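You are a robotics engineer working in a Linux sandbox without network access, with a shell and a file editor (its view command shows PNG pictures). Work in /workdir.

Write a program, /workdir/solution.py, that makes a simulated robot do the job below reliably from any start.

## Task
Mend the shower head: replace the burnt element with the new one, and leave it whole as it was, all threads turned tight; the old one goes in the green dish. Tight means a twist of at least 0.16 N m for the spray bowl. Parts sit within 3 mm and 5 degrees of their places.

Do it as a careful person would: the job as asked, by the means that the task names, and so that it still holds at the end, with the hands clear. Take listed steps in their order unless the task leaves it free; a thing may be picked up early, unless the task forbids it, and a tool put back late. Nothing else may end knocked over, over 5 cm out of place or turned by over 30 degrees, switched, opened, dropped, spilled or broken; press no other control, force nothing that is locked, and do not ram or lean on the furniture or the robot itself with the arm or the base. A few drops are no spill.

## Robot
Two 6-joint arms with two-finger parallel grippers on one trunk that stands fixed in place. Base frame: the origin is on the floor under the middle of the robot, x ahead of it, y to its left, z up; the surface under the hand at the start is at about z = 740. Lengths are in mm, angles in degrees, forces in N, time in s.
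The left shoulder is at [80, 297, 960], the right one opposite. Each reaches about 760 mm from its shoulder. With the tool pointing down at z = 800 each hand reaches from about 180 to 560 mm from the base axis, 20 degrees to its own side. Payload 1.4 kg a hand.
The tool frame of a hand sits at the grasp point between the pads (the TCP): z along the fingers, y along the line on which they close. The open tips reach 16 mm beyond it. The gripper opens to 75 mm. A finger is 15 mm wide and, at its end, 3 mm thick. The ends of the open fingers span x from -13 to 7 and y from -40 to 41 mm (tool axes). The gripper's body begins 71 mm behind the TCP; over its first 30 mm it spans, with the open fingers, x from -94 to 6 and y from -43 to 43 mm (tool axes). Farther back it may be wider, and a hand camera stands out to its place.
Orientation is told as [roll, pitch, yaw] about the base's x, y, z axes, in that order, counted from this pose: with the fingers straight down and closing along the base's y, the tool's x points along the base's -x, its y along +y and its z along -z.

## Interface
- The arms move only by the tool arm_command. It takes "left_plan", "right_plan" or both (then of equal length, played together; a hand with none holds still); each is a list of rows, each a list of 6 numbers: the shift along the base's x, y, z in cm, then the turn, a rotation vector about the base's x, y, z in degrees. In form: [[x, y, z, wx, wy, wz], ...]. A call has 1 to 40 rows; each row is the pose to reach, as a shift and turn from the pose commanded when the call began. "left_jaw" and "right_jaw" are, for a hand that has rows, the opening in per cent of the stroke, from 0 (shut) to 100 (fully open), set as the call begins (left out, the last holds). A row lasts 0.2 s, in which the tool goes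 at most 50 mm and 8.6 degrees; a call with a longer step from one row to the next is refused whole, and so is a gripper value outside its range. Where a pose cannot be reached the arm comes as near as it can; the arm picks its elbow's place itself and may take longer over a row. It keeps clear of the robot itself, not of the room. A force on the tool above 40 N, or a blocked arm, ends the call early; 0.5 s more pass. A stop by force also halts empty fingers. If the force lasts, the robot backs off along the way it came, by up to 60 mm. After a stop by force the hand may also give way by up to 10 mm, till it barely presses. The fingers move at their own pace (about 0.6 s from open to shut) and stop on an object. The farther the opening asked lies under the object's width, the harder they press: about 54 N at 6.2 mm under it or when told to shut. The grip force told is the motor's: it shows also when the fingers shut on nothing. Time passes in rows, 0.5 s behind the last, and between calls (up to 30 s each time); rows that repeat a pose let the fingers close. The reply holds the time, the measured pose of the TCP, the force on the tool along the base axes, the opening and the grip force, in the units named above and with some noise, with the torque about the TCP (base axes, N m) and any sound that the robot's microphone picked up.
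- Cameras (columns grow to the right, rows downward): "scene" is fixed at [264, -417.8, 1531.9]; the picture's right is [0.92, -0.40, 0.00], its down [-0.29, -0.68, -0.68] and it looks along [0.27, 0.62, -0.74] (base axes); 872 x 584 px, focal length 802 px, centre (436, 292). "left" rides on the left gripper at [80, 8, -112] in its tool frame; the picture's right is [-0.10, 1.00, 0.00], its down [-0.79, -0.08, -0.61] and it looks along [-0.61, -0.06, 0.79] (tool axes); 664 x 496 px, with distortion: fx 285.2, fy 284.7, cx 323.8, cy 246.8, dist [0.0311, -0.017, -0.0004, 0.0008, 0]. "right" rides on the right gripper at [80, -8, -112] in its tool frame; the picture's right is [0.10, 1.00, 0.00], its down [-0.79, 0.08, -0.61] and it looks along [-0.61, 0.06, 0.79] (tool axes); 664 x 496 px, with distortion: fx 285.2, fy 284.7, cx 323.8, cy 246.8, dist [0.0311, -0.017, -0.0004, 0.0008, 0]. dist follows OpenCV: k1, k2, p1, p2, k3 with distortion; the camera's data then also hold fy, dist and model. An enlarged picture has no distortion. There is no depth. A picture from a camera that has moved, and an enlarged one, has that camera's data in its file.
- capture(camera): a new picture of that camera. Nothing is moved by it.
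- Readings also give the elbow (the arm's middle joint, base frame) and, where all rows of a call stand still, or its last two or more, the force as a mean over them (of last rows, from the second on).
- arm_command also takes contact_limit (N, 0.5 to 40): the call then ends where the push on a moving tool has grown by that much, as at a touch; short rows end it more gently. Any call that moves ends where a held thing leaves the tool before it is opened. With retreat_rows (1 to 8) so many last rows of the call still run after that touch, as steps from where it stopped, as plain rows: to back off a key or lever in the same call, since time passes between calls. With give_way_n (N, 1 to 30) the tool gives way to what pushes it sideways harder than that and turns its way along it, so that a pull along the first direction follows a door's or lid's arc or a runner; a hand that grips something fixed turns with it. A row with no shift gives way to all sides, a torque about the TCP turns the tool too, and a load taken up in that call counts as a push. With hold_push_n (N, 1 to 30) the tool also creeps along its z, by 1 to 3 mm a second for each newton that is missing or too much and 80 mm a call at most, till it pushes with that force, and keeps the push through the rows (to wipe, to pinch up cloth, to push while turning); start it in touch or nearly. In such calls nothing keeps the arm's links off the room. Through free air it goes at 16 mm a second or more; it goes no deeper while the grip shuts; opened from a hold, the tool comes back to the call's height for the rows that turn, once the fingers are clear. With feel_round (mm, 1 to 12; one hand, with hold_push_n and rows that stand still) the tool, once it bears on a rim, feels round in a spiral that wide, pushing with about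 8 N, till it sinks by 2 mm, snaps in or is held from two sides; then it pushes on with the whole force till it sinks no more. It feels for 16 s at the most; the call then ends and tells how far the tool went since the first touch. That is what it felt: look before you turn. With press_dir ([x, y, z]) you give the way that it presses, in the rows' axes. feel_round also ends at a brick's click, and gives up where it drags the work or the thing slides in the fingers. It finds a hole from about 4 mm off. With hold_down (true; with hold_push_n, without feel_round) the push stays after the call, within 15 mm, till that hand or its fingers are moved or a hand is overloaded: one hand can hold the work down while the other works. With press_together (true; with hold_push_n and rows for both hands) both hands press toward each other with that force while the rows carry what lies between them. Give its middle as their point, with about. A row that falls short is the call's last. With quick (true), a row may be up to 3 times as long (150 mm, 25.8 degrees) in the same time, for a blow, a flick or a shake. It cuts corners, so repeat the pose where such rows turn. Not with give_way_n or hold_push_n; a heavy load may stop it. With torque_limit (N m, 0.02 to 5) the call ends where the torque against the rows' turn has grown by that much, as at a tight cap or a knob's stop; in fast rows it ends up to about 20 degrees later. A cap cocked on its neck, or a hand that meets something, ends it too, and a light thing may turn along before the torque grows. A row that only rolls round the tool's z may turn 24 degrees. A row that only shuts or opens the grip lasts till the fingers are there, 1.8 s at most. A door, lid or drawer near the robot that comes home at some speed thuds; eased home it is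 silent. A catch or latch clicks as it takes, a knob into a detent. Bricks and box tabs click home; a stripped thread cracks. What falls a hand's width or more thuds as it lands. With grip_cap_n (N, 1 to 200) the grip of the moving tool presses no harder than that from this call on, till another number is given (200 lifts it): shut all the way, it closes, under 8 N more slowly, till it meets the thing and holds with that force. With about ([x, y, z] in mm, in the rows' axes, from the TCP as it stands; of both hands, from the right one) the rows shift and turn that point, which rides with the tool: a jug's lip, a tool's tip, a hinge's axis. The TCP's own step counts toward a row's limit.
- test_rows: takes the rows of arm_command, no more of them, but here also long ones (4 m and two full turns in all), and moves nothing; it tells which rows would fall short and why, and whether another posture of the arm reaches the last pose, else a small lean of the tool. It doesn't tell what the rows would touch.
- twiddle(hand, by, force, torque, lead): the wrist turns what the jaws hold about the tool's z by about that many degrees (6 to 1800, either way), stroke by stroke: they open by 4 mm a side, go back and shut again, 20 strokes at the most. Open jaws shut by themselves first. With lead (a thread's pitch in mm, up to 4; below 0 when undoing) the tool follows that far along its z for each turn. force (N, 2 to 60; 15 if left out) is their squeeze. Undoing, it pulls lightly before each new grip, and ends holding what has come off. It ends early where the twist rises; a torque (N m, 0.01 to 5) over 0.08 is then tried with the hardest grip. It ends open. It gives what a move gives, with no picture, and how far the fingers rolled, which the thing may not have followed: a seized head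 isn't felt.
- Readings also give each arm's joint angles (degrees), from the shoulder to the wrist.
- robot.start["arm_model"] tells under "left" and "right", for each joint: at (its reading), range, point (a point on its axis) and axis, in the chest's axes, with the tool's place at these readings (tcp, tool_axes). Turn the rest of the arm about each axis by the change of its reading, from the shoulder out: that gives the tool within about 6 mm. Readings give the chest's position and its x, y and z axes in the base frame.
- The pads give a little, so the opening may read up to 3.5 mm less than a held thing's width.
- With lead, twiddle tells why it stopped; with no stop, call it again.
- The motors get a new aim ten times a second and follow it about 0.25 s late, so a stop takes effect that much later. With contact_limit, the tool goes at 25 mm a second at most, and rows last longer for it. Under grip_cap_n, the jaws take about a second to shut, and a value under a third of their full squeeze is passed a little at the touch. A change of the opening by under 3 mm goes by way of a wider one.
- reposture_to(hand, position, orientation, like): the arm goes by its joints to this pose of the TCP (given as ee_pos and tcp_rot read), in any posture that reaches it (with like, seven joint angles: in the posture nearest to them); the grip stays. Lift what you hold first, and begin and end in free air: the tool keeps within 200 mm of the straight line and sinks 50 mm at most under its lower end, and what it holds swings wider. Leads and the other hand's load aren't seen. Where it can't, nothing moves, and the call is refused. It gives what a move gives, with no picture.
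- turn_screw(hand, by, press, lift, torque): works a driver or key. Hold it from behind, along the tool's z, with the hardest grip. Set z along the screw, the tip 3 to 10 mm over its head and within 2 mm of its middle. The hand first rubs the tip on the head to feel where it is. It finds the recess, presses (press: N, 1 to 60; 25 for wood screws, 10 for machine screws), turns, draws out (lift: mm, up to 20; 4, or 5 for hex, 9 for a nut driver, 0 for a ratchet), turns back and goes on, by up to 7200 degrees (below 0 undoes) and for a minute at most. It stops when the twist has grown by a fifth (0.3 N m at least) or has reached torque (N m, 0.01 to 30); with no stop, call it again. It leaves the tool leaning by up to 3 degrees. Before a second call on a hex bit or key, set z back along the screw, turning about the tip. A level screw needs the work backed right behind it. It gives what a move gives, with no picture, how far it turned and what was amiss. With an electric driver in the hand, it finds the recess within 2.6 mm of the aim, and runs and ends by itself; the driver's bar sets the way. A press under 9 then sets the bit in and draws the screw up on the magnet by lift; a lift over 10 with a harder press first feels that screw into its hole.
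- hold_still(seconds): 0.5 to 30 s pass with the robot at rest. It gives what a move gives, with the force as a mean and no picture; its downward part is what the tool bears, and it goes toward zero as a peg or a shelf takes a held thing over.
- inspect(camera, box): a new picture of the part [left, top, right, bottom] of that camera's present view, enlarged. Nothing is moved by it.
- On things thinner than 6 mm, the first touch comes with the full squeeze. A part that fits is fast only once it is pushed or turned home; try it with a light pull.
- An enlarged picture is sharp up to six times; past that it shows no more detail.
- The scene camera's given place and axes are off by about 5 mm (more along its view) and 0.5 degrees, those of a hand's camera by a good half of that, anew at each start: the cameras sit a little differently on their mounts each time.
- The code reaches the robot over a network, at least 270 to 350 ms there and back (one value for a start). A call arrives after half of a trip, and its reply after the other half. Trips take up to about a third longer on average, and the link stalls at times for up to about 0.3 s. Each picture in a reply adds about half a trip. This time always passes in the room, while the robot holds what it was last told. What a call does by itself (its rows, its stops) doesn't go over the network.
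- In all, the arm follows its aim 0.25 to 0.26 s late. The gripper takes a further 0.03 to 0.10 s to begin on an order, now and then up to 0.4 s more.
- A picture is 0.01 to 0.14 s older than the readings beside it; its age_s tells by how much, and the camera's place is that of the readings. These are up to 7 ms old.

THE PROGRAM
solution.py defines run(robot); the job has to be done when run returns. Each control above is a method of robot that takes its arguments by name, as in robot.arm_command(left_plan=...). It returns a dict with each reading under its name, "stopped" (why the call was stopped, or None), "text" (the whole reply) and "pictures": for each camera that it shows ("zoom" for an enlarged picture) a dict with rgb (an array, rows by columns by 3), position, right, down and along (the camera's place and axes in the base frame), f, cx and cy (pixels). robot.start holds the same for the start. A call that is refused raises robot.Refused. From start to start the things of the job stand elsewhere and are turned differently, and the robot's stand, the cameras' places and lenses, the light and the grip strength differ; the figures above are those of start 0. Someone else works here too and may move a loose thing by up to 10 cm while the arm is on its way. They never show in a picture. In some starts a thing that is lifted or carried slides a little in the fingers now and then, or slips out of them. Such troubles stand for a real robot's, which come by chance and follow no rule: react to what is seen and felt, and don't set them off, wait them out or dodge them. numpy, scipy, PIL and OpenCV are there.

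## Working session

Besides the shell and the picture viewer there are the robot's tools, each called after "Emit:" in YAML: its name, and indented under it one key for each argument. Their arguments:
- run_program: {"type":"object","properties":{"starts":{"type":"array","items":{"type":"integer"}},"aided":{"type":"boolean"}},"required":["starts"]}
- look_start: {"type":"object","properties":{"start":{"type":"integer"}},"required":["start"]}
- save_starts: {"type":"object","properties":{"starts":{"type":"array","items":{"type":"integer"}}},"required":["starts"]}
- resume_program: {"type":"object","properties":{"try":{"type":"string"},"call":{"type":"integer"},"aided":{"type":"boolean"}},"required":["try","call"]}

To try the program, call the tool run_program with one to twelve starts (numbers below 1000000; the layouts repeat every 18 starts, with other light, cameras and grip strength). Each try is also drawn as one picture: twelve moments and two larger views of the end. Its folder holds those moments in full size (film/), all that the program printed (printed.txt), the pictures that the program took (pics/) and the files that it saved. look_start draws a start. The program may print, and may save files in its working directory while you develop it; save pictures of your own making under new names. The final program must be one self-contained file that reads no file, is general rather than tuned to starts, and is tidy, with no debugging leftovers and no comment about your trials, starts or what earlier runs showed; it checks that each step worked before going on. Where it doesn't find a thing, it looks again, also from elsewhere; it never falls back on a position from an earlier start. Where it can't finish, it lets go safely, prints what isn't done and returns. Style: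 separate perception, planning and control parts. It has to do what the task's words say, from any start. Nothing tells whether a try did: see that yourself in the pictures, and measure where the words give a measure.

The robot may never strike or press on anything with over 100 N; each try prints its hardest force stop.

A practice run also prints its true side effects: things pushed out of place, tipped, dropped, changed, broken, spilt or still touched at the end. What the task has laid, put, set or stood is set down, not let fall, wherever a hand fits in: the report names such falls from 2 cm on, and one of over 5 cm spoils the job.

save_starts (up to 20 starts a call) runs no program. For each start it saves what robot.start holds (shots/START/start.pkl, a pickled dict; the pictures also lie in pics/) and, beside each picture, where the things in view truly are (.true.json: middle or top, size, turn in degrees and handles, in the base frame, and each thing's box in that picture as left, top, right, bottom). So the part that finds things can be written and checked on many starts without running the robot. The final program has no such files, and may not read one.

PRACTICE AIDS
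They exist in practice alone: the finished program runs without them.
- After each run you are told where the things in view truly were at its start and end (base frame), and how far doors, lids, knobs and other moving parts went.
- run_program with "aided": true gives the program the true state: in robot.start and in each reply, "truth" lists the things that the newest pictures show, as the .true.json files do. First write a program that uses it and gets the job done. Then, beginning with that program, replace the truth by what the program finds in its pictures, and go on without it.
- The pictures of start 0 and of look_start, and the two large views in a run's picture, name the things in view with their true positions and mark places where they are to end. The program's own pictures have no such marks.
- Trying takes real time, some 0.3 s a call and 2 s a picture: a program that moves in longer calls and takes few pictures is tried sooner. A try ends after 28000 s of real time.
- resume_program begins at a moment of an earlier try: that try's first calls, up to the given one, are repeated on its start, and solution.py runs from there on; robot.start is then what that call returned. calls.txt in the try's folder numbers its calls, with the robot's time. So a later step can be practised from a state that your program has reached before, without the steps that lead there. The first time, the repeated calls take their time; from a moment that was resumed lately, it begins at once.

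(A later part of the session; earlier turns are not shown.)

```bash
cd /workdir; ls; wc -l src/*.py; ls runs/042_start40 | head -80; cat runs/042_start40/log.txt | head -200
```

```text
build.py
dev
kin.py
mont.py
pics
runs
shots
solution.py
src
start0
  114 src/a_geometry.py
   86 src/b_models.py
   60 src/b_parts.py
  211 src/c_view.py
  232 src/d_find.py
  164 src/e_plan.py
  221 src/f_control.py
  367 src/g_bench.py
  551 src/h_job.py
 2006 total
calls.txt
film
film.png
fit012_001_resting.jpg
fit013_002_resting.jpg
fit014_003_resting.jpg
fit015_004_resting.jpg
fit016_005_resting.jpg
fit018_006_BOWL.jpg
fit019_007_BOWL.jpg
fit023_008_resting.jpg
fit024_009_resting.jpg
fit025_010_resting.jpg
fit026_011_resting.jpg
fit027_012_resting.jpg
fit029_013_BOWL.jpg
fit030_014_BOWL.jpg
fit034_015_resting.jpg
fit035_016_resting.jpg
fit036_017_resting.jpg
fit037_018_resting.jpg
fit038_019_resting.jpg
fit040_020_BOWL.jpg
fit042_021_BOWL.jpg
fit044_022_BOWL.jpg
fit046_023_BOWL.jpg
fit048_024_BOWL.jpg
fit050_025_BOWL.jpg
fit053_026_BOWL.jpg
fit058_027_BOWL.jpg
fit059_028_BOWL.jpg
fit063_029_resting.jpg
fit064_030_resting.jpg
fit065_031_resting.jpg
fit066_032_resting.jpg
fit067_033_resting.jpg
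fit069_034_BOWL.jpg
fit071_035_BOWL.jpg
fit073_036_BOWL.jpg
fit075_037_BOWL.jpg
fit081_038_resting.jpg
fit082_039_resting.jpg
fit083_040_resting.jpg
fit084_041_resting.jpg
fit085_042_resting.jpg
fit087_043_BOWL.jpg
fit088_044_BOWL.jpg
fit092_045_resting.jpg
fit093_046_resting.jpg
fit094_047_resting.jpg
fit095_048_resting.jpg
fit096_049_resting.jpg
fit098_050_BOWL.jpg
fit099_051_BOWL.jpg
fit101_052_BOWL.jpg
fit103_053_BOWL.jpg
fit105_054_BOWL.jpg
fit108_055_BOWL.jpg
fit113_056_BOWL.jpg
fit114_057_BOWL.jpg
fit118_058_resting.jpg
fit119_059_resting.jpg
fit120_060_resting.jpg
fit121_061_resting.jpg
fit122_062_resting.jpg
fit124_063_BOWL.jpg
fit126_064_BOWL.jpg
fit128_065_BOWL.jpg
fit130_066_BOWL.jpg
fit132_067_BOWL.jpg
fit135_068_BOWL.jpg
fit140_069_BOWL.jpg
fit141_070_BOWL.jpg
fit145_071_resting.jpg
fit146_072_resting.jpg
fit147_073_resting.jpg
fit148_074_resting.jpg
fit149_075_resting.jpg
fit151_076_BOWL.jpg
fit153_077_BOWL.jpg
##### remove_bowl t=0 undone=900
[11] capture {'camera': 'scene'}
[12] inspect {'camera': 'scene', 'box': [318, 113, 526, 252]}
      resting BOWL at [585.1 317.9 752. ] p=[580.8 310.3 829.6] tilt=[  0.4   0.7 -57.3] share=0.64 n=301
[13] inspect {'camera': 'scene', 'box': [303, 228, 537, 385]}
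      resting BOWL at [475.4 136.6 752. ] p=[493.6 167.4 768.7] tilt=[  6.9  10.  -56. ] share=0.28 n=116
[14] inspect {'camera': 'scene', 'box': [394, 386, 663, 566]}
      resting BOWL at [ 462.2 -116.5  752. ] p=[ 464.4 -126.2  816.5] tilt=[-10.5   8.5 -55.7] share=0.23 n=106
[15] inspect {'camera': 'scene', 'box': [434, 96, 638, 233]}
      resting BOWL at [742.3 265.1 752. ] p=[757.4 200.4 823.6] tilt=[-16.1  55.   -0.2] share=0.24 n=122
[16] inspect {'camera': 'scene', 'box': [301, 197, 538, 357]}
      resting BOWL at [484.7 152.5 788. ] p=[484.8 150.9 788.6] tilt=[ 28.4  41.3 -27.8] share=0.23 n=97
      TRUE [('spray bowl', [572.0, 300.0, 788.0], -118.0, 180)]
    hunt ('spray bowl', array([583.4, 314.8, 788.7]), array([  0.4,   0.7, -57.3]), None)
    best_grasp ('left', 'spray bowl', (Grasp(yaw=np.float64(6.579074932524021), lean=54.0, hold=np.float64(2.5), aside=np.float64(54.25)), np.float64(11.32455532033676)))
    best_grasp ('left', 'spray bowl', (Grasp(yaw=np.float64(6.579074932524021), lean=54.0, hold=np.float64(2.5), aside=np.float64(54.25)), np.float64(11.32455532033676)))
    best_grasp ('right', 'spray bowl', (Grasp(yaw=np.float64(69.58801368280041), lean=54.0, hold=np.float64(2.5), aside=np.float64(54.25)), np.float64(-96.39892853645449)))
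    best_grasp ('left', 'spray bowl', (Grasp(yaw=np.float64(6.579074932524021), lean=54.0, hold=np.float64(2.5), aside=np.float64(54.25)), np.float64(11.32455532033676)))
[17] t=315.8 arm_ left 17 [ 408.3 -132.8  -89.5   28.4  -42.1  -52.1] {'left_jaw': 100.0} -> p=[568.6, 364.4, 872.5] r=[1.3, -53.3, 5.3] F=[-2.6, 0.5, 1.5] Tz=0.0 w=74.9 g=0.1 
[18] inspect {'camera': 'left', 'box': [0, 0, 636, 475]}
      fit BOWL p=[567.4 308.3 827.9] d=[-15.7  -6.1   3.2] tilt=[  0.3   2.3 -57.3] yaw=-180.0 share=0.43 n=129
      dots p=[567.4 308.3 827.9] tilt=[0.3 2.3] yaw=-180.0 share=0.00 n=0
[19] inspect {'camera': 'left', 'box': [0, 0, 664, 496]}
      fit BOWL p=[573.7 305.5 825.3] d=[-9.4 -8.9  0.6] tilt=[  1.5   1.8 -57.3] yaw=180.0 share=0.44 n=119
      dots p=[573.7 305.5 825.3] tilt=[1.5 1.8] yaw=180.0 share=0.00 n=0
Trouble: the spray bowl isn't where it was
[20] t=320.7 arm_ left 9 [-55.9  -6.7  86.6   0.    0.    0. ]  -> p=[517.8, 358.3, 960.7] r=[1.5, -54.7, 5.0] F=[2.8, 0.6, -0.6] Tz=0.07 w=74.9 g=0.1 
[21] t=324.6 arm_ left 15 [-352.8  141.7   -0.7  -28.8   42.7   50.6] {'left_jaw': 100.0} -> p=[164.3, 501.3, 958.5] r=[-0.1, -4.7, 60.1] F=[1.2, 1.7, 0.6] Tz=0.05 w=74.9 g=0.0 
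[22] capture {'camera': 'scene'}
[23] inspect {'camera': 'scene', 'box': [318, 113, 526, 252]}
      resting BOWL at [585.1 317.9 752. ] p=[580.8 310.3 829.6] tilt=[  0.4   0.7 -57.3] share=0.63 n=299
[24] inspect {'camera': 'scene', 'box': [303, 228, 537, 385]}
      resting BOWL at [475.4 136.6 752. ] p=[493.7 167.6 768.4] tilt=[  7.  10. -56.] share=0.28 n=119
[25] inspect {'camera': 'scene', 'box': [394, 386, 663, 566]}
      resting BOWL at [ 462.2 -116.5  752. ] p=[ 464.7 -126.1  815.7] tilt=[-10.5   8.6 -55.7] share=0.22 n=100
[26] inspect {'camera': 'scene', 'box': [434, 96, 638, 233]}
      resting BOWL at [742.3 265.1 752. ] p=[757.2 200.1 823.9] tilt=[-16.   55.   -0.1] share=0.24 n=122
[27] inspect {'camera': 'scene', 'box': [301, 197, 538, 357]}
      resting BOWL at [484.7 152.5 788. ] p=[470.8 126.4 810.9] tilt=[ 41.2  32.9 -22.5] share=0.21 n=96
      TRUE [('spray bowl', [572.0, 300.0, 788.0], -118.0, 180)]
    hunt ('spray bowl', array([583.4, 314.8, 788.7]), array([  0.4,   0.7, -57.3]), None)
    best_grasp ('left', 'spray bowl', (Grasp(yaw=np.float64(6.577590357835119), lean=54.0, hold=np.float64(2.5), aside=np.float64(54.25)), np.float64(11.32455532033676)))
    best_grasp ('left', 'spray bowl', (Grasp(yaw=np.float64(6.577590357835119), lean=54.0, hold=np.float64(2.5), aside=np.float64(54.25)), np.float64(11.32455532033676)))
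    best_grasp ('right', 'spray bowl', (Grasp(yaw=np.float64(69.58775842871049), lean=54.0, hold=np.float64(2.5), aside=np.float64(54.25)), np.float64(-96.3570884140928)))
    best_grasp ('left', 'spray bowl', (Grasp(yaw=np.float64(6.577590357835119), lean=54.0, hold=np.float64(2.5), aside=np.float64(54.25)), np.float64(11.32455532033676)))
[28] t=387.6 arm_ left 17 [ 406.2 -133.8  -86.    28.9  -42.7  -50.2] {'left_jaw': 100.0} -> p=[566.6, 365.0, 872.3] r=[1.9, -53.4, 4.2] F=[-3.5, -0.9, 1.0] Tz=-0.02 w=74.9 g=0.0 
[29] inspect {'camera': 'left', 'box': [0, 0, 626, 468]}
      fit BOWL p=[574.3 304.6 824.2] d=[-8.8 -9.8 -0.5] tilt=[  0.4   1.7 -57.3] yaw=180.0 share=0.40 n=116
      dots p=[574.3 304.6 824.2] tilt=[0.4 1.7] yaw=180.0 share=0.00 n=0
[30] inspect {'camera': 'left', 'box': [0, 0, 664, 496]}
      fit BOWL p=[567.5 307.7 827.9] d=[-15.6  -6.8   3.2] tilt=[  0.3   2.1 -57.3] yaw=-180.0 share=0.42 n=119
      dots p=[567.5 307.7 827.9] tilt=[0.3 2.1] yaw=-180.0 share=0.00 n=0
Trouble: the spray bowl isn't where it was
[31] t=392.4 arm_ left 9 [-56.   -6.4  86.5   0.    0.    0. ]  -> p=[516.5, 359.4, 960.3] r=[2.0, -54.9, 4.2] F=[3.1, 0.2, 0.5] Tz=-0.02 w=74.9 g=0.0 
[32] t=396.2 arm_ left 15 [-351.5  140.6   -0.3  -29.1   42.8   51.1] {'left_jaw': 100.0} -> p=[162.6, 502.7, 960.6] r=[0.0, -4.5, 60.7] F=[0.9, 2.8, -0.1] Tz=0.04 w=74.9 g=0.0 
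[33] capture {'camera': 'scene'}
[34] inspect {'camera': 'scene', 'box': [318, 113, 526, 252]}
      resting BOWL at [585.1 317.9 752. ] p=[580.8 310.3 829.6] tilt=[  0.4   0.7 -57.3] share=0.63 n=299
[35] inspect {'camera': 'scene', 'box': [303, 228, 537, 385]}
      resting BOWL at [475.4 136.6 752. ] p=[493.7 167.6 768.5] tilt=[  6.9  10.  -56. ] share=0.28 n=117
[36] inspect {'camera': 'scene', 'box': [394, 386, 663, 566]}
      resting BOWL at [ 462.2 -116.5  752. ] p=[ 465.2 -125.5  813.5] tilt=[-10.9   8.3 -55.6] share=0.22 n=99
[37] inspect {'camera': 'scene', 'box': [434, 96, 638, 233]}
      resting BOWL at [742.3 265.1 752. ] p=[757.4 200.4 823.5] tilt=[-16.   55.   -0.2] share=0.24 n=120
[38] inspect {'camera': 'scene', 'box': [301, 197, 538, 357]}
      resting BOWL at [484.7 152.5 788. ] p=[466.6 117.7 823.2] tilt=[ 42.1  32.3 -21.6] share=0.22 n=101
      TRUE [('spray bowl', [572.0, 300.0, 788.0], -118.0, 180)]
    hunt ('spray bowl', array([583.4, 314.8, 788.7]), array([  0.4,   0.7, -57.3]), None)
    best_grasp ('left', 'spray bowl', (Grasp(yaw=np.float64(6.577503627921961), lean=54.0, hold=np.float64(2.5), aside=np.float64(54.25)), np.float64(11.32455532033676)))
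    best_grasp ('left', 'spray bowl', (Grasp(yaw=np.float64(6.577503627921961), lean=54.0, hold=np.float64(2.5), aside=np.float64(54.25)), np.float64(11.32455532033676)))
    best_grasp ('right', 'spray bowl', (Grasp(yaw=np.float64(69.58765865076205), lean=54.0, hold=np.float64(2.5), aside=np.float64(54.25)), np.float64(-96.35688778812755)))
    best_grasp ('left', 'spray bowl', (Grasp(yaw=np.float64(6.577503627921961), lean=54.0, hold=np.float64(2.5), aside=np.float64(54.25)), np.float64(11.32455532033676)))
[39] t=461.6 arm_ left 17 [ 407.9 -135.2  -88.1   29.2  -42.8  -50.8] {'left_jaw': 100.0} -> p=[566.0, 364.3, 870.2] r=[2.0, -53.5, 4.4] F=[0.2, 0.3, 2.5] Tz=0.0 w=74.9 g=0.1 
[40] inspect {'camera': 'left', 'box': [0, 0, 625, 467]}
      fit BOWL p=[573.7 304.8 825.2] d=[-9.4 -9.6  0.5] tilt=[  1.6   2.3 -57.2] yaw=180.0 share=0.47 n=138
      dots p=[573.7 304.8 825.2] tilt=[1.6 2.3] yaw=180.0 share=0.00 n=0
[41] t=465.7 arm_ left 9 [ -6.6  -6.9 -19.8   1.2  -2.    0.5] {'left_jaw': 76.0} -> p=[561.4, 357.0, 850.3] r=[4.1, -55.4, 3.0] F=[-1.1, 0.6, 1.2] Tz=-0.05 w=57.1 g=0.1 
[42] inspect {'camera': 'left', 'box': [0, 0, 435, 325]}
      fit BOWL p=[570.4 301.2 826. ] d=[-3.3 -3.7  0.8] tilt=[  1.8   3.  -57.2] yaw=180.0 share=0.75 n=350
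      dots p=[570.4 301.2 826. ] tilt=[1.8 3. ] yaw=180.0 share=0.00 n=0
[43] t=469.7 arm_ left 10 [-4.3 -3.   2.4  0.6 -0.6  0.1] {'left_jaw': 76.0} -> p=[556.4, 354.7, 854.3] r=[4.6, -56.2, 2.7] F=[-0.4, 1.3, 2.3] Tz=-0.08 w=57.1 g=0.0 
[44] inspect {'camera': 'left', 'box': [0, 0, 434, 324]}
      fit BOWL p=[570.4 301.2 826.1] d=[-0.1  0.   0.1] tilt=[  1.7   3.  -57.2] yaw=180.0 share=0.72 n=330
      dots p=[570.4 301.2 826.1] tilt=[1.7 3. ] yaw=180.0 share=0.00 n=0
[45] t=473.4 arm_ left 9 [  0.3  -0.8 -23.4   0.3   0.3   0.1]  -> p=[556.9, 353.8, 829.6] r=[5.3, -56.3, 2.4] F=[-3.5, -0.6, 1.2] Tz=-0.05 w=57.1 g=0.1 
[46] inspect {'camera': 'left', 'box': [0, 2, 431, 324]}
      fit BOWL p=[570.2 300.2 826.2] d=[-0.2 -1.   0.1] tilt=[  1.6   3.  -57.2] yaw=180.0 share=0.77 n=332
      dots p=[570.2 300.2 826.2] tilt=[1.6 3. ] yaw=180.0 share=0.00 n=0
[47] t=477.0 arm_ left 8 [-2.6 -0.8 -0.9 -0.2  0.8 -0.2]  -> p=[554.7, 353.0, 829.6] r=[5.3, -55.4, 2.4] F=[-2.5, -0.4, 1.6] Tz=-0.05 w=57.1 g=0.0 
[48] inspect {'camera': 'left', 'box': [4, 7, 428, 323]}
      fit BOWL p=[570.2 300.1 826.4] d=[ 0.1 -0.1  0.1] tilt=[  1.6   3.  -57.2] yaw=180.0 share=0.78 n=327
      dots p=[570.2 300.1 826.4] tilt=[1.6 3. ] yaw=180.0 share=0.00 n=0
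[49] t=480.8 arm_ left 9 [ 1.7 -0.1  1.5 -0.1 -0.5 -0.3]  -> p=[556.1, 354.0, 830.6] r=[5.2, -55.8, 2.5] F=[-2.3, -0.8, 1.0] Tz=0.0 w=57.1 g=0.0 
[50] inspect {'camera': 'left', 'box': [0, 2, 429, 323]}
      fit BOWL p=[570.  301.1 826.1] d=[-0.2  1.1 -0.3] tilt=[  1.7   2.9 -57.2] yaw=180.0 share=0.77 n=323
      dots p=[570.  301.1 826.1] tilt=[1.7 2.9] yaw=180.0 share=0.00 n=0
[51] t=485.6 arm_ left 2 [0. 0. 0. 0. 0. 0.] {'grip_cap_n': 40.0, 'left_jaw': 0.0} -> p=[556.6, 353.4, 830.6] r=[5.2, -55.8, 2.4] F=[-0.9, 0.6, 0.7] Tz=-0.01 w=3.4 g=35.6 
      TRUE [('spray bowl', [570.0, 300.0, 788.0], -120.0, 179)]
    take ('spray bowl', 900, None)
[52] t=496.2 arm_ left 29 [-197.8   46.5   15.1  -74.5   66.3   67.6]  -> p=[356.9, 400.5, 845.6] r=[4.2, 34.6, 91.7] F=[-1.2, -0.7, -0.4] Tz=-0.01 w=3.4 g=36.4 
[53] inspect {'camera': 'left', 'box': [0, 0, 431, 322]}
      fit BOWL p=[411.6 398.5 837.6] d=[0.5 1.2 2.5] tilt=[  0.3 -57.3  -1.3] yaw=-158.2 share=0.89 n=338
      dots p=[411.6 398.5 837.6] tilt=[  0.3 -57.3] yaw=-158.2 share=0.00 n=0
[54] t=499.1 arm_ left 5 [  0.3  -0.4 -18.3  -1.3  -0.7  -0.4]  -> p=[358.0, 400.5, 827.8] r=[4.1, 35.8, 92.4] F=[0.1, -0.7, 0.3] Tz=0.01 w=3.4 g=35.8 
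[55] t=503.6 arm_ left 18 [0. 0. 0. 0. 0. 0.] {'hold_push_n': 2.0, 'press_dir': [0.0, 0.0, -1.0]} -> p=[357.8, 398.4, 815.8] r=[3.8, 36.9, 92.5] F=[-1.0, 2.1, 3.0] Tz=0.07 w=3.7 g=36.4 
[56] t=505.2 arm_ left 2 [0. 0. 0. 0. 0. 0.] {'left_jaw': 65.33333333333333} -> p=[358.7, 398.0, 814.9] r=[3.7, 36.9, 92.3] F=[-2.3, -1.1, 1.3] Tz=0.03 w=49.3 g=0.2 
[57] t=506.7 arm_ left 3 [ 1.2 18.  23.9  0.   0.   0. ]  -> p=[362.9, 416.4, 835.2] r=[2.6, 36.8, 91.8] F=[-0.8, -1.6, 0.4] Tz=0.02 w=49.3 g=0.0 
[58] inspect {'camera': 'left', 'box': [31, 0, 434, 301]}
      fit BOWL p=[407.  388.  799.9] d=[-4.5 -9.8 -8.4] tilt=[  0.2 -57.3   1.1] yaw=163.5 share=0.05 n=22
      dots p=[407.  388.  799.9] tilt=[  0.2 -57.3] yaw=163.5 share=0.00 n=0
[59] inspect {'camera': 'left', 'box': [0, 0, 497, 371]}
      fit BOWL p=[387.5 369.8 802.7] d=[-23.9 -28.   -5.6] tilt=[ -0.2 -57.2   3.6] yaw=135.1 share=0.07 n=22
      dots p=[387.5 369.8 802.7] tilt=[ -0.2 -57.2] yaw=135.1 share=0.00 n=0
Trouble: the spray bowl isn't where it was
[60] t=510.9 arm_ left 9 [  2.1  42.2 100.8   0.    0.    0. ]  -> p=[365.2, 438.1, 908.2] r=[2.2, 36.6, 91.7] F=[1.1, -0.1, 0.6] Tz=0.06 w=49.3 g=0.0 ['left hand out of reach, approached as far as the arm can: row 6 (row 6: joint 4 at its end (1 is at the shoulder); short by 7.0 mm and 0.0 degrees)']
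[61] t=514.2 arm_ left 12 [-200.2   61.9   51.8   40.3  -12.4  -29.7] {'left_jaw': 100.0} -> p=[161.2, 496.8, 961.2] r=[0.5, -4.3, 60.6] F=[2.0, 1.7, 0.8] Tz=-0.03 w=74.9 g=0.1 
[62] capture {'camera': 'scene'}
[63] inspect {'camera': 'scene', 'box': [225, 155, 442, 300]}
      resting BOWL at [441.8 308.8 752. ] p=[438.4 302.3 828.9] tilt=[  0.3   0.7 -57.3] share=0.63 n=296
[64] inspect {'camera': 'scene', 'box': [294, 227, 527, 383]}
      resting BOWL at [466.7 144.5 752. ] p=[490.6 166.1 769.3] tilt=[  5.7  14.6 -55.1] share=0.30 n=124
[65] inspect {'camera': 'scene', 'box': [394, 386, 663, 566]}
      resting BOWL at [ 462.2 -116.5  752. ] p=[ 462.4 -127.   819.2] tilt=[ -2.2   6.7 -56.9] share=0.23 n=100
[66] inspect {'camera': 'scene', 'box': [434, 96, 638, 233]}
      resting BOWL at [742.3 265.1 752. ] p=[757.4 200.3 823.7] tilt=[-16.1  55.   -0.2] share=0.24 n=121
[67] inspect {'camera': 'scene', 'box': [301, 197, 538, 357]}
      resting BOWL at [484.7 152.5 788. ] p=[492.8 163.3 768.3] tilt=[ 22.4  42.3 -31.5] share=0.31 n=126
      TRUE [('spray bowl', [430.0, 292.0, 788.0], -19.0, 180)]
    hunt ('spray bowl', array([439.9, 306.1, 788.7]), array([  0.3,   0.7, -57.3]), None)
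    best_grasp ('left', 'spray bowl', (Grasp(yaw=np.float64(10.860752773283105), lean=54.0, hold=np.float64(2.5), aside=np.float64(54.25)), np.float64(11.32455532033676)))
    best_grasp ('left', 'spray bowl', (Grasp(yaw=np.float64(10.860752773283105), lean=54.0, hold=np.float64(2.5), aside=np.float64(54.25)), np.float64(11.32455532033676)))
    best_grasp ('right', 'spray bowl', (Grasp(yaw=np.float64(77.92112373807751), lean=54.0, hold=np.float64(2.5), aside=np.float64(54.25)), np.float64(-5.548070491454951)))
    best_grasp ('left', 'spray bowl', (Grasp(yaw=np.float64(10.860752773283105), lean=54.0, hold=np.float64(2.5), aside=np.float64(54.25)), np.float64(11.32455532033676)))
[68] t=574.8 arm_ left 13 [ 261.9 -139.1  -88.8   30.3  -41.9  -47. ] {'left_jaw': 100.0} -> p=[420.3, 359.8, 871.5] r=[2.7, -54.4, 7.4] F=[-0.7, 0.2, 2.3] Tz=-0.02 w=74.9 g=0.1 
[69] inspect {'camera': 'left', 'box': [0, 0, 637, 476]}
      fit BOWL p=[431.  296.2 824.4] d=[-8.7 -9.5 -0.3] tilt=[  1.4   1.9 -57.3] yaw=-179.9 share=0.48 n=138
      dots p=[431.  296.2 824.4] tilt=[1.4 1.9] yaw=-179.9 share=0.00 n=0
[70] t=579.3 arm_ left 10 [ -7.9 -12.4 -22.6   0.2  -0.9   1.1] {'left_jaw': 76.0} -> p=[413.6, 348.0, 848.7] r=[2.8, -55.6, 8.6] F=[-0.5, -0.8, 2.8] Tz=-0.03 w=57.3 g=0.1 
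[71] inspect {'camera': 'left', 'box': [0, 0, 434, 324]}
      fit BOWL p=[427.3 293.8 825.6] d=[-3.6 -2.4  1.2] tilt=[  1.4   3.  -57.2] yaw=-179.9 share=0.79 n=374
      dots p=[427.3 293.8 825.6] tilt=[1.4 3. ] yaw=-179.9 share=0.00 n=0
[72] t=583.0 arm_ left 10 [-3.9 -2.2  3.4  1.2 -0.2 -0.1] {'left_jaw': 76.0} -> p=[409.2, 345.7, 852.2] r=[3.9, -55.8, 7.8] F=[-0.5, 0.8, 1.8] Tz=0.0 w=57.3 g=0.0 
[73] inspect {'camera': 'left', 'box': [0, 0, 432, 323]}
      fit BOWL p=[427.3 293.8 825.9] d=[0.  0.  0.3] tilt=[  1.4   3.  -57.2] yaw=-179.9 share=0.76 n=349
      dots p=[427.3 293.8 825.9] tilt=[1.4 3. ] yaw=-179.9 share=0.00 n=0
[74] t=586.6 arm_ left 8 [  0.6  -0.2 -21.7   0.6  -0.   -0.3]  -> p=[410.6, 344.8, 830.6] r=[4.4, -55.9, 7.4] F=[-0.2, -0.2, 2.5] Tz=-0.02 w=57.3 g=0.2 
[75] inspect {'camera': 'left', 'box': [0, 0, 433, 323]}
      fit BOWL p=[427.  292.9 825.5] d=[-0.3 -1.  -0.4] tilt=[  1.3   3.1 -57.2] yaw=-179.9 share=0.79 n=330
      dots p=[427.  292.9 825.5] tilt=[1.3 3.1] yaw=-179.9 share=0.00 n=0
[76] t=591.1 arm_ left 2 [0. 0. 0. 0. 0. 0.] {'grip_cap_n': 40.0, 'left_jaw': 0.0} -> p=[410.6, 345.6, 830.6] r=[4.8, -56.1, 7.1] F=[-1.4, -0.9, 0.4] Tz=0.02 w=3.3 g=36.2 
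      TRUE [('spray bowl', [429.0, 292.0, 788.0], -20.0, 179)]
    take ('spray bowl', 900, None)
[77] t=596.7 arm_ left 29 [-53.3  54.7  14.  -76.2  62.8  64.6]  -> p=[405.7, 356.3, 875.8] r=[3.8, -40.4, 22.0] F=[2.9, 0.0, -1.5] Tz=0.04 w=0.1 g=45.1 ['stopped in row 9 (left hand): the held thing left the tool; the commanded pose is now the measured one']
Trouble: the spray bowl slipped out of the fingers
[78] t=599.4 arm_ left 9 [-40.2 -21.3  98.2   0.    0.    0. ]  -> p=[377.5, 334.1, 979.3] r=[3.2, -43.6, 20.2] F=[-0.8, 1.1, -1.6] Tz=-0.02 w=0.1 g=45.2 
[79] t=602.5 arm_ left 11 [-212.5  165.9  -19.3  -27.6   28.1   36.9] {'left_jaw': 100.0} -> p=[163.7, 502.9, 962.3] r=[0.8, -5.3, 61.1] F=[-1.0, -1.8, -1.6] Tz=0.05 w=75.0 g=0.0 
[80] capture {'camera': 'scene'}
[81] inspect {'camera': 'scene', 'box': [229, 153, 445, 297]}
      resting BOWL at [448.  309.2 752. ] p=[445.4 303.9 828.8] tilt=[  0.3   0.7 -57.3] share=0.63 n=298
[82] inspect {'camera': 'scene', 'box': [303, 228, 537, 385]}
      resting BOWL at [475.4 136.6 752. ] p=[493.5 164.8 769. ] tilt=[  9.2  12.7 -55.1] share=0.31 n=129
[83] inspect {'camera': 'scene', 'box': [394, 386, 663, 566]}
      resting BOWL at [ 462.2 -116.5  752. ] p=[ 462.3 -127.1  819.7] tilt=[ -2.3   6.7 -56.9] share=0.23 n=101
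[84] inspect {'camera': 'scene', 'box': [434, 96, 638, 233]}
      resting BOWL at [742.3 265.1 752. ] p=[757.4 200.4 823.6] tilt=[-16.   55.   -0.2] share=0.24 n=122
[85] inspect {'camera': 'scene', 'box': [301, 197, 538, 357]}
      resting BOWL at [484.7 152.5 788. ] p=[493.  163.6 767.8] tilt=[ 22.3  42.3 -31.6] share=0.31 n=125
      TRUE [('spray bowl', [437.0, 294.0, 788.0], -17.0, 180)]
    hunt ('spray bowl', array([446.9, 307.7, 788.7]), array([  0.3,   0.7, -57.3]), None)
    best_grasp ('left', 'spray bowl', (Grasp(yaw=np.float64(11.07770778288537), lean=54.0, hold=np.float64(2.5), aside=np.float64(54.25)), np.float64(11.32455532033676)))
    best_grasp ('left', 'spray bowl', (Grasp(yaw=np.float64(11.07770778288537), lean=54.0, hold=np.float64(2.5), aside=np.float64(54.25)), np.float64(11.32455532033676)))
    best_grasp ('right', 'spray bowl', (Grasp(yaw=np.float64(77.51318676152619), lean=54.0, hold=np.float64(2.5), aside=np.float64(54.25)), np.float64(-10.505030572949295)))
    best_grasp ('left', 'spray bowl', (Grasp(yaw=np.float64(11.07770778288537), lean=54.0, hold=np.float64(2.5), aside=np.float64(54.25)), np.float64(11.32455532033676)))
[86] t=652.0 arm_ left 13 [ 266.2 -143.7  -89.8   29.7  -41.1  -47.5] {'left_jaw': 100.0} -> p=[426.7, 358.0, 870.2] r=[1.8, -52.9, 8.4] F=[0.0, -0.3, 2.1] Tz=-0.05 w=75.0 g=0.1 
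[87] inspect {'camera': 'left', 'box': [0, 0, 624, 466]}
      fit BOWL p=[443.1 298.1 823. ] d=[-3.6 -9.1 -1.8] tilt=[  1.7   1.3 -57.3] yaw=-179.9 share=0.40 n=113
      dots p=[443.1 298.1 823. ] tilt=[1.7 1.3] yaw=-179.9 share=0.00 n=0
[88] inspect {'camera': 'left', 'box': [0, 0, 664, 496]}
      fit BOWL p=[443.2 298.1 822.9] d=[-3.4 -9.2 -1.9] tilt=[  1.8   1.5 -57.3] yaw=-179.9 share=0.42 n=110
      dots p=[443.2 298.1 822.9] tilt=[1.8 1.5] yaw=-179.9 share=0.00 n=0
Trouble: the spray bowl isn't where it was
[89] t=656.9 arm_ left 9 [-55.2 -10.4  86.8   0.    0.    0. ]  -> p=[377.1, 346.9, 960.4] r=[1.9, -54.6, 8.3] F=[2.5, 0.3, 0.5] Tz=-0.01 w=75.0 g=0.0 
[90] t=660.1 arm_ left 12 [-212.1  153.1   -0.4  -30.2   41.4   47.4] {'left_jaw': 100.0} -> p=[163.1, 500.2, 957.5] r=[0.4, -4.9, 61.0] F=[-0.4, -1.1, -1.7] Tz=0.05 w=75.0 g=0.0 
[91] capture {'camera': 'scene'}
[92] inspect {'camera': 'scene', 'box': [229, 153, 445, 297]}
      resting BOWL at [448.  309.2 752. ] p=[445.4 303.9 828.8] tilt=[  0.3   0.7 -57.3] share=0.63 n=298
[93] inspect {'camera': 'scene', 'box': [303, 228, 537, 385]}
      resting BOWL at [475.4 136.6 752. ] p=[490.7 166.2 769.2] tilt=[  5.7  14.6 -55.1] share=0.31 n=128
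[94] inspect {'camera': 'scene', 'box': [394, 386, 663, 566]}
      resting BOWL at [ 462.2 -116.5  752. ] p=[ 464.7 -126.   815.7] tilt=[-10.4   8.5 -55.7] share=0.22 n=99
[95] inspect {'camera': 'scene', 'box': [434, 96, 638, 233]}
      resting BOWL at [742.3 265.1 752. ] p=[757.4 200.3 823.6] tilt=[-16.   55.   -0.2] share=0.24 n=121
[96] inspect {'camera': 'scene', 'box': [301, 197, 538, 357]}
      resting BOWL at [484.7 152.5 788. ] p=[493.  163.6 767.8] tilt=[ 22.3  42.2 -31.6] share=0.31 n=125
      TRUE [('spray bowl', [437.0, 294.0, 788.0], -17.0, 180)]
    hunt ('spray bowl', array([446.9, 307.7, 788.7]), array([  0.3,   0.7, -57.3]), None)
    best_grasp ('left', 'spray bowl', (Grasp(yaw=np.float64(11.077621613650072), lean=54.0, hold=np.float64(2.5), aside=np.float64(54.25)), np.float64(11.32455532033676)))
    best_grasp ('left', 'spray bowl', (Grasp(yaw=np.float64(11.077621613650072), lean=54.0, hold=np.float64(2.5), aside=np.float64(54.25)), np.float64(11.32455532033676)))
    best_grasp ('right', 'spray bowl', (Grasp(yaw=np.float64(77.51312051511573), lean=54.0, hold=np.float64(2.5), aside=np.float64(54.25)), np.float64(-10.50399920242694)))
    best_grasp ('left', 'spray bowl', (Grasp(yaw=np.float64(11.077621613650072), lean=54.0, hold=np.float64(2.5), aside=np.float64(54.25)), np.float64(11.32455532033676)))
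```

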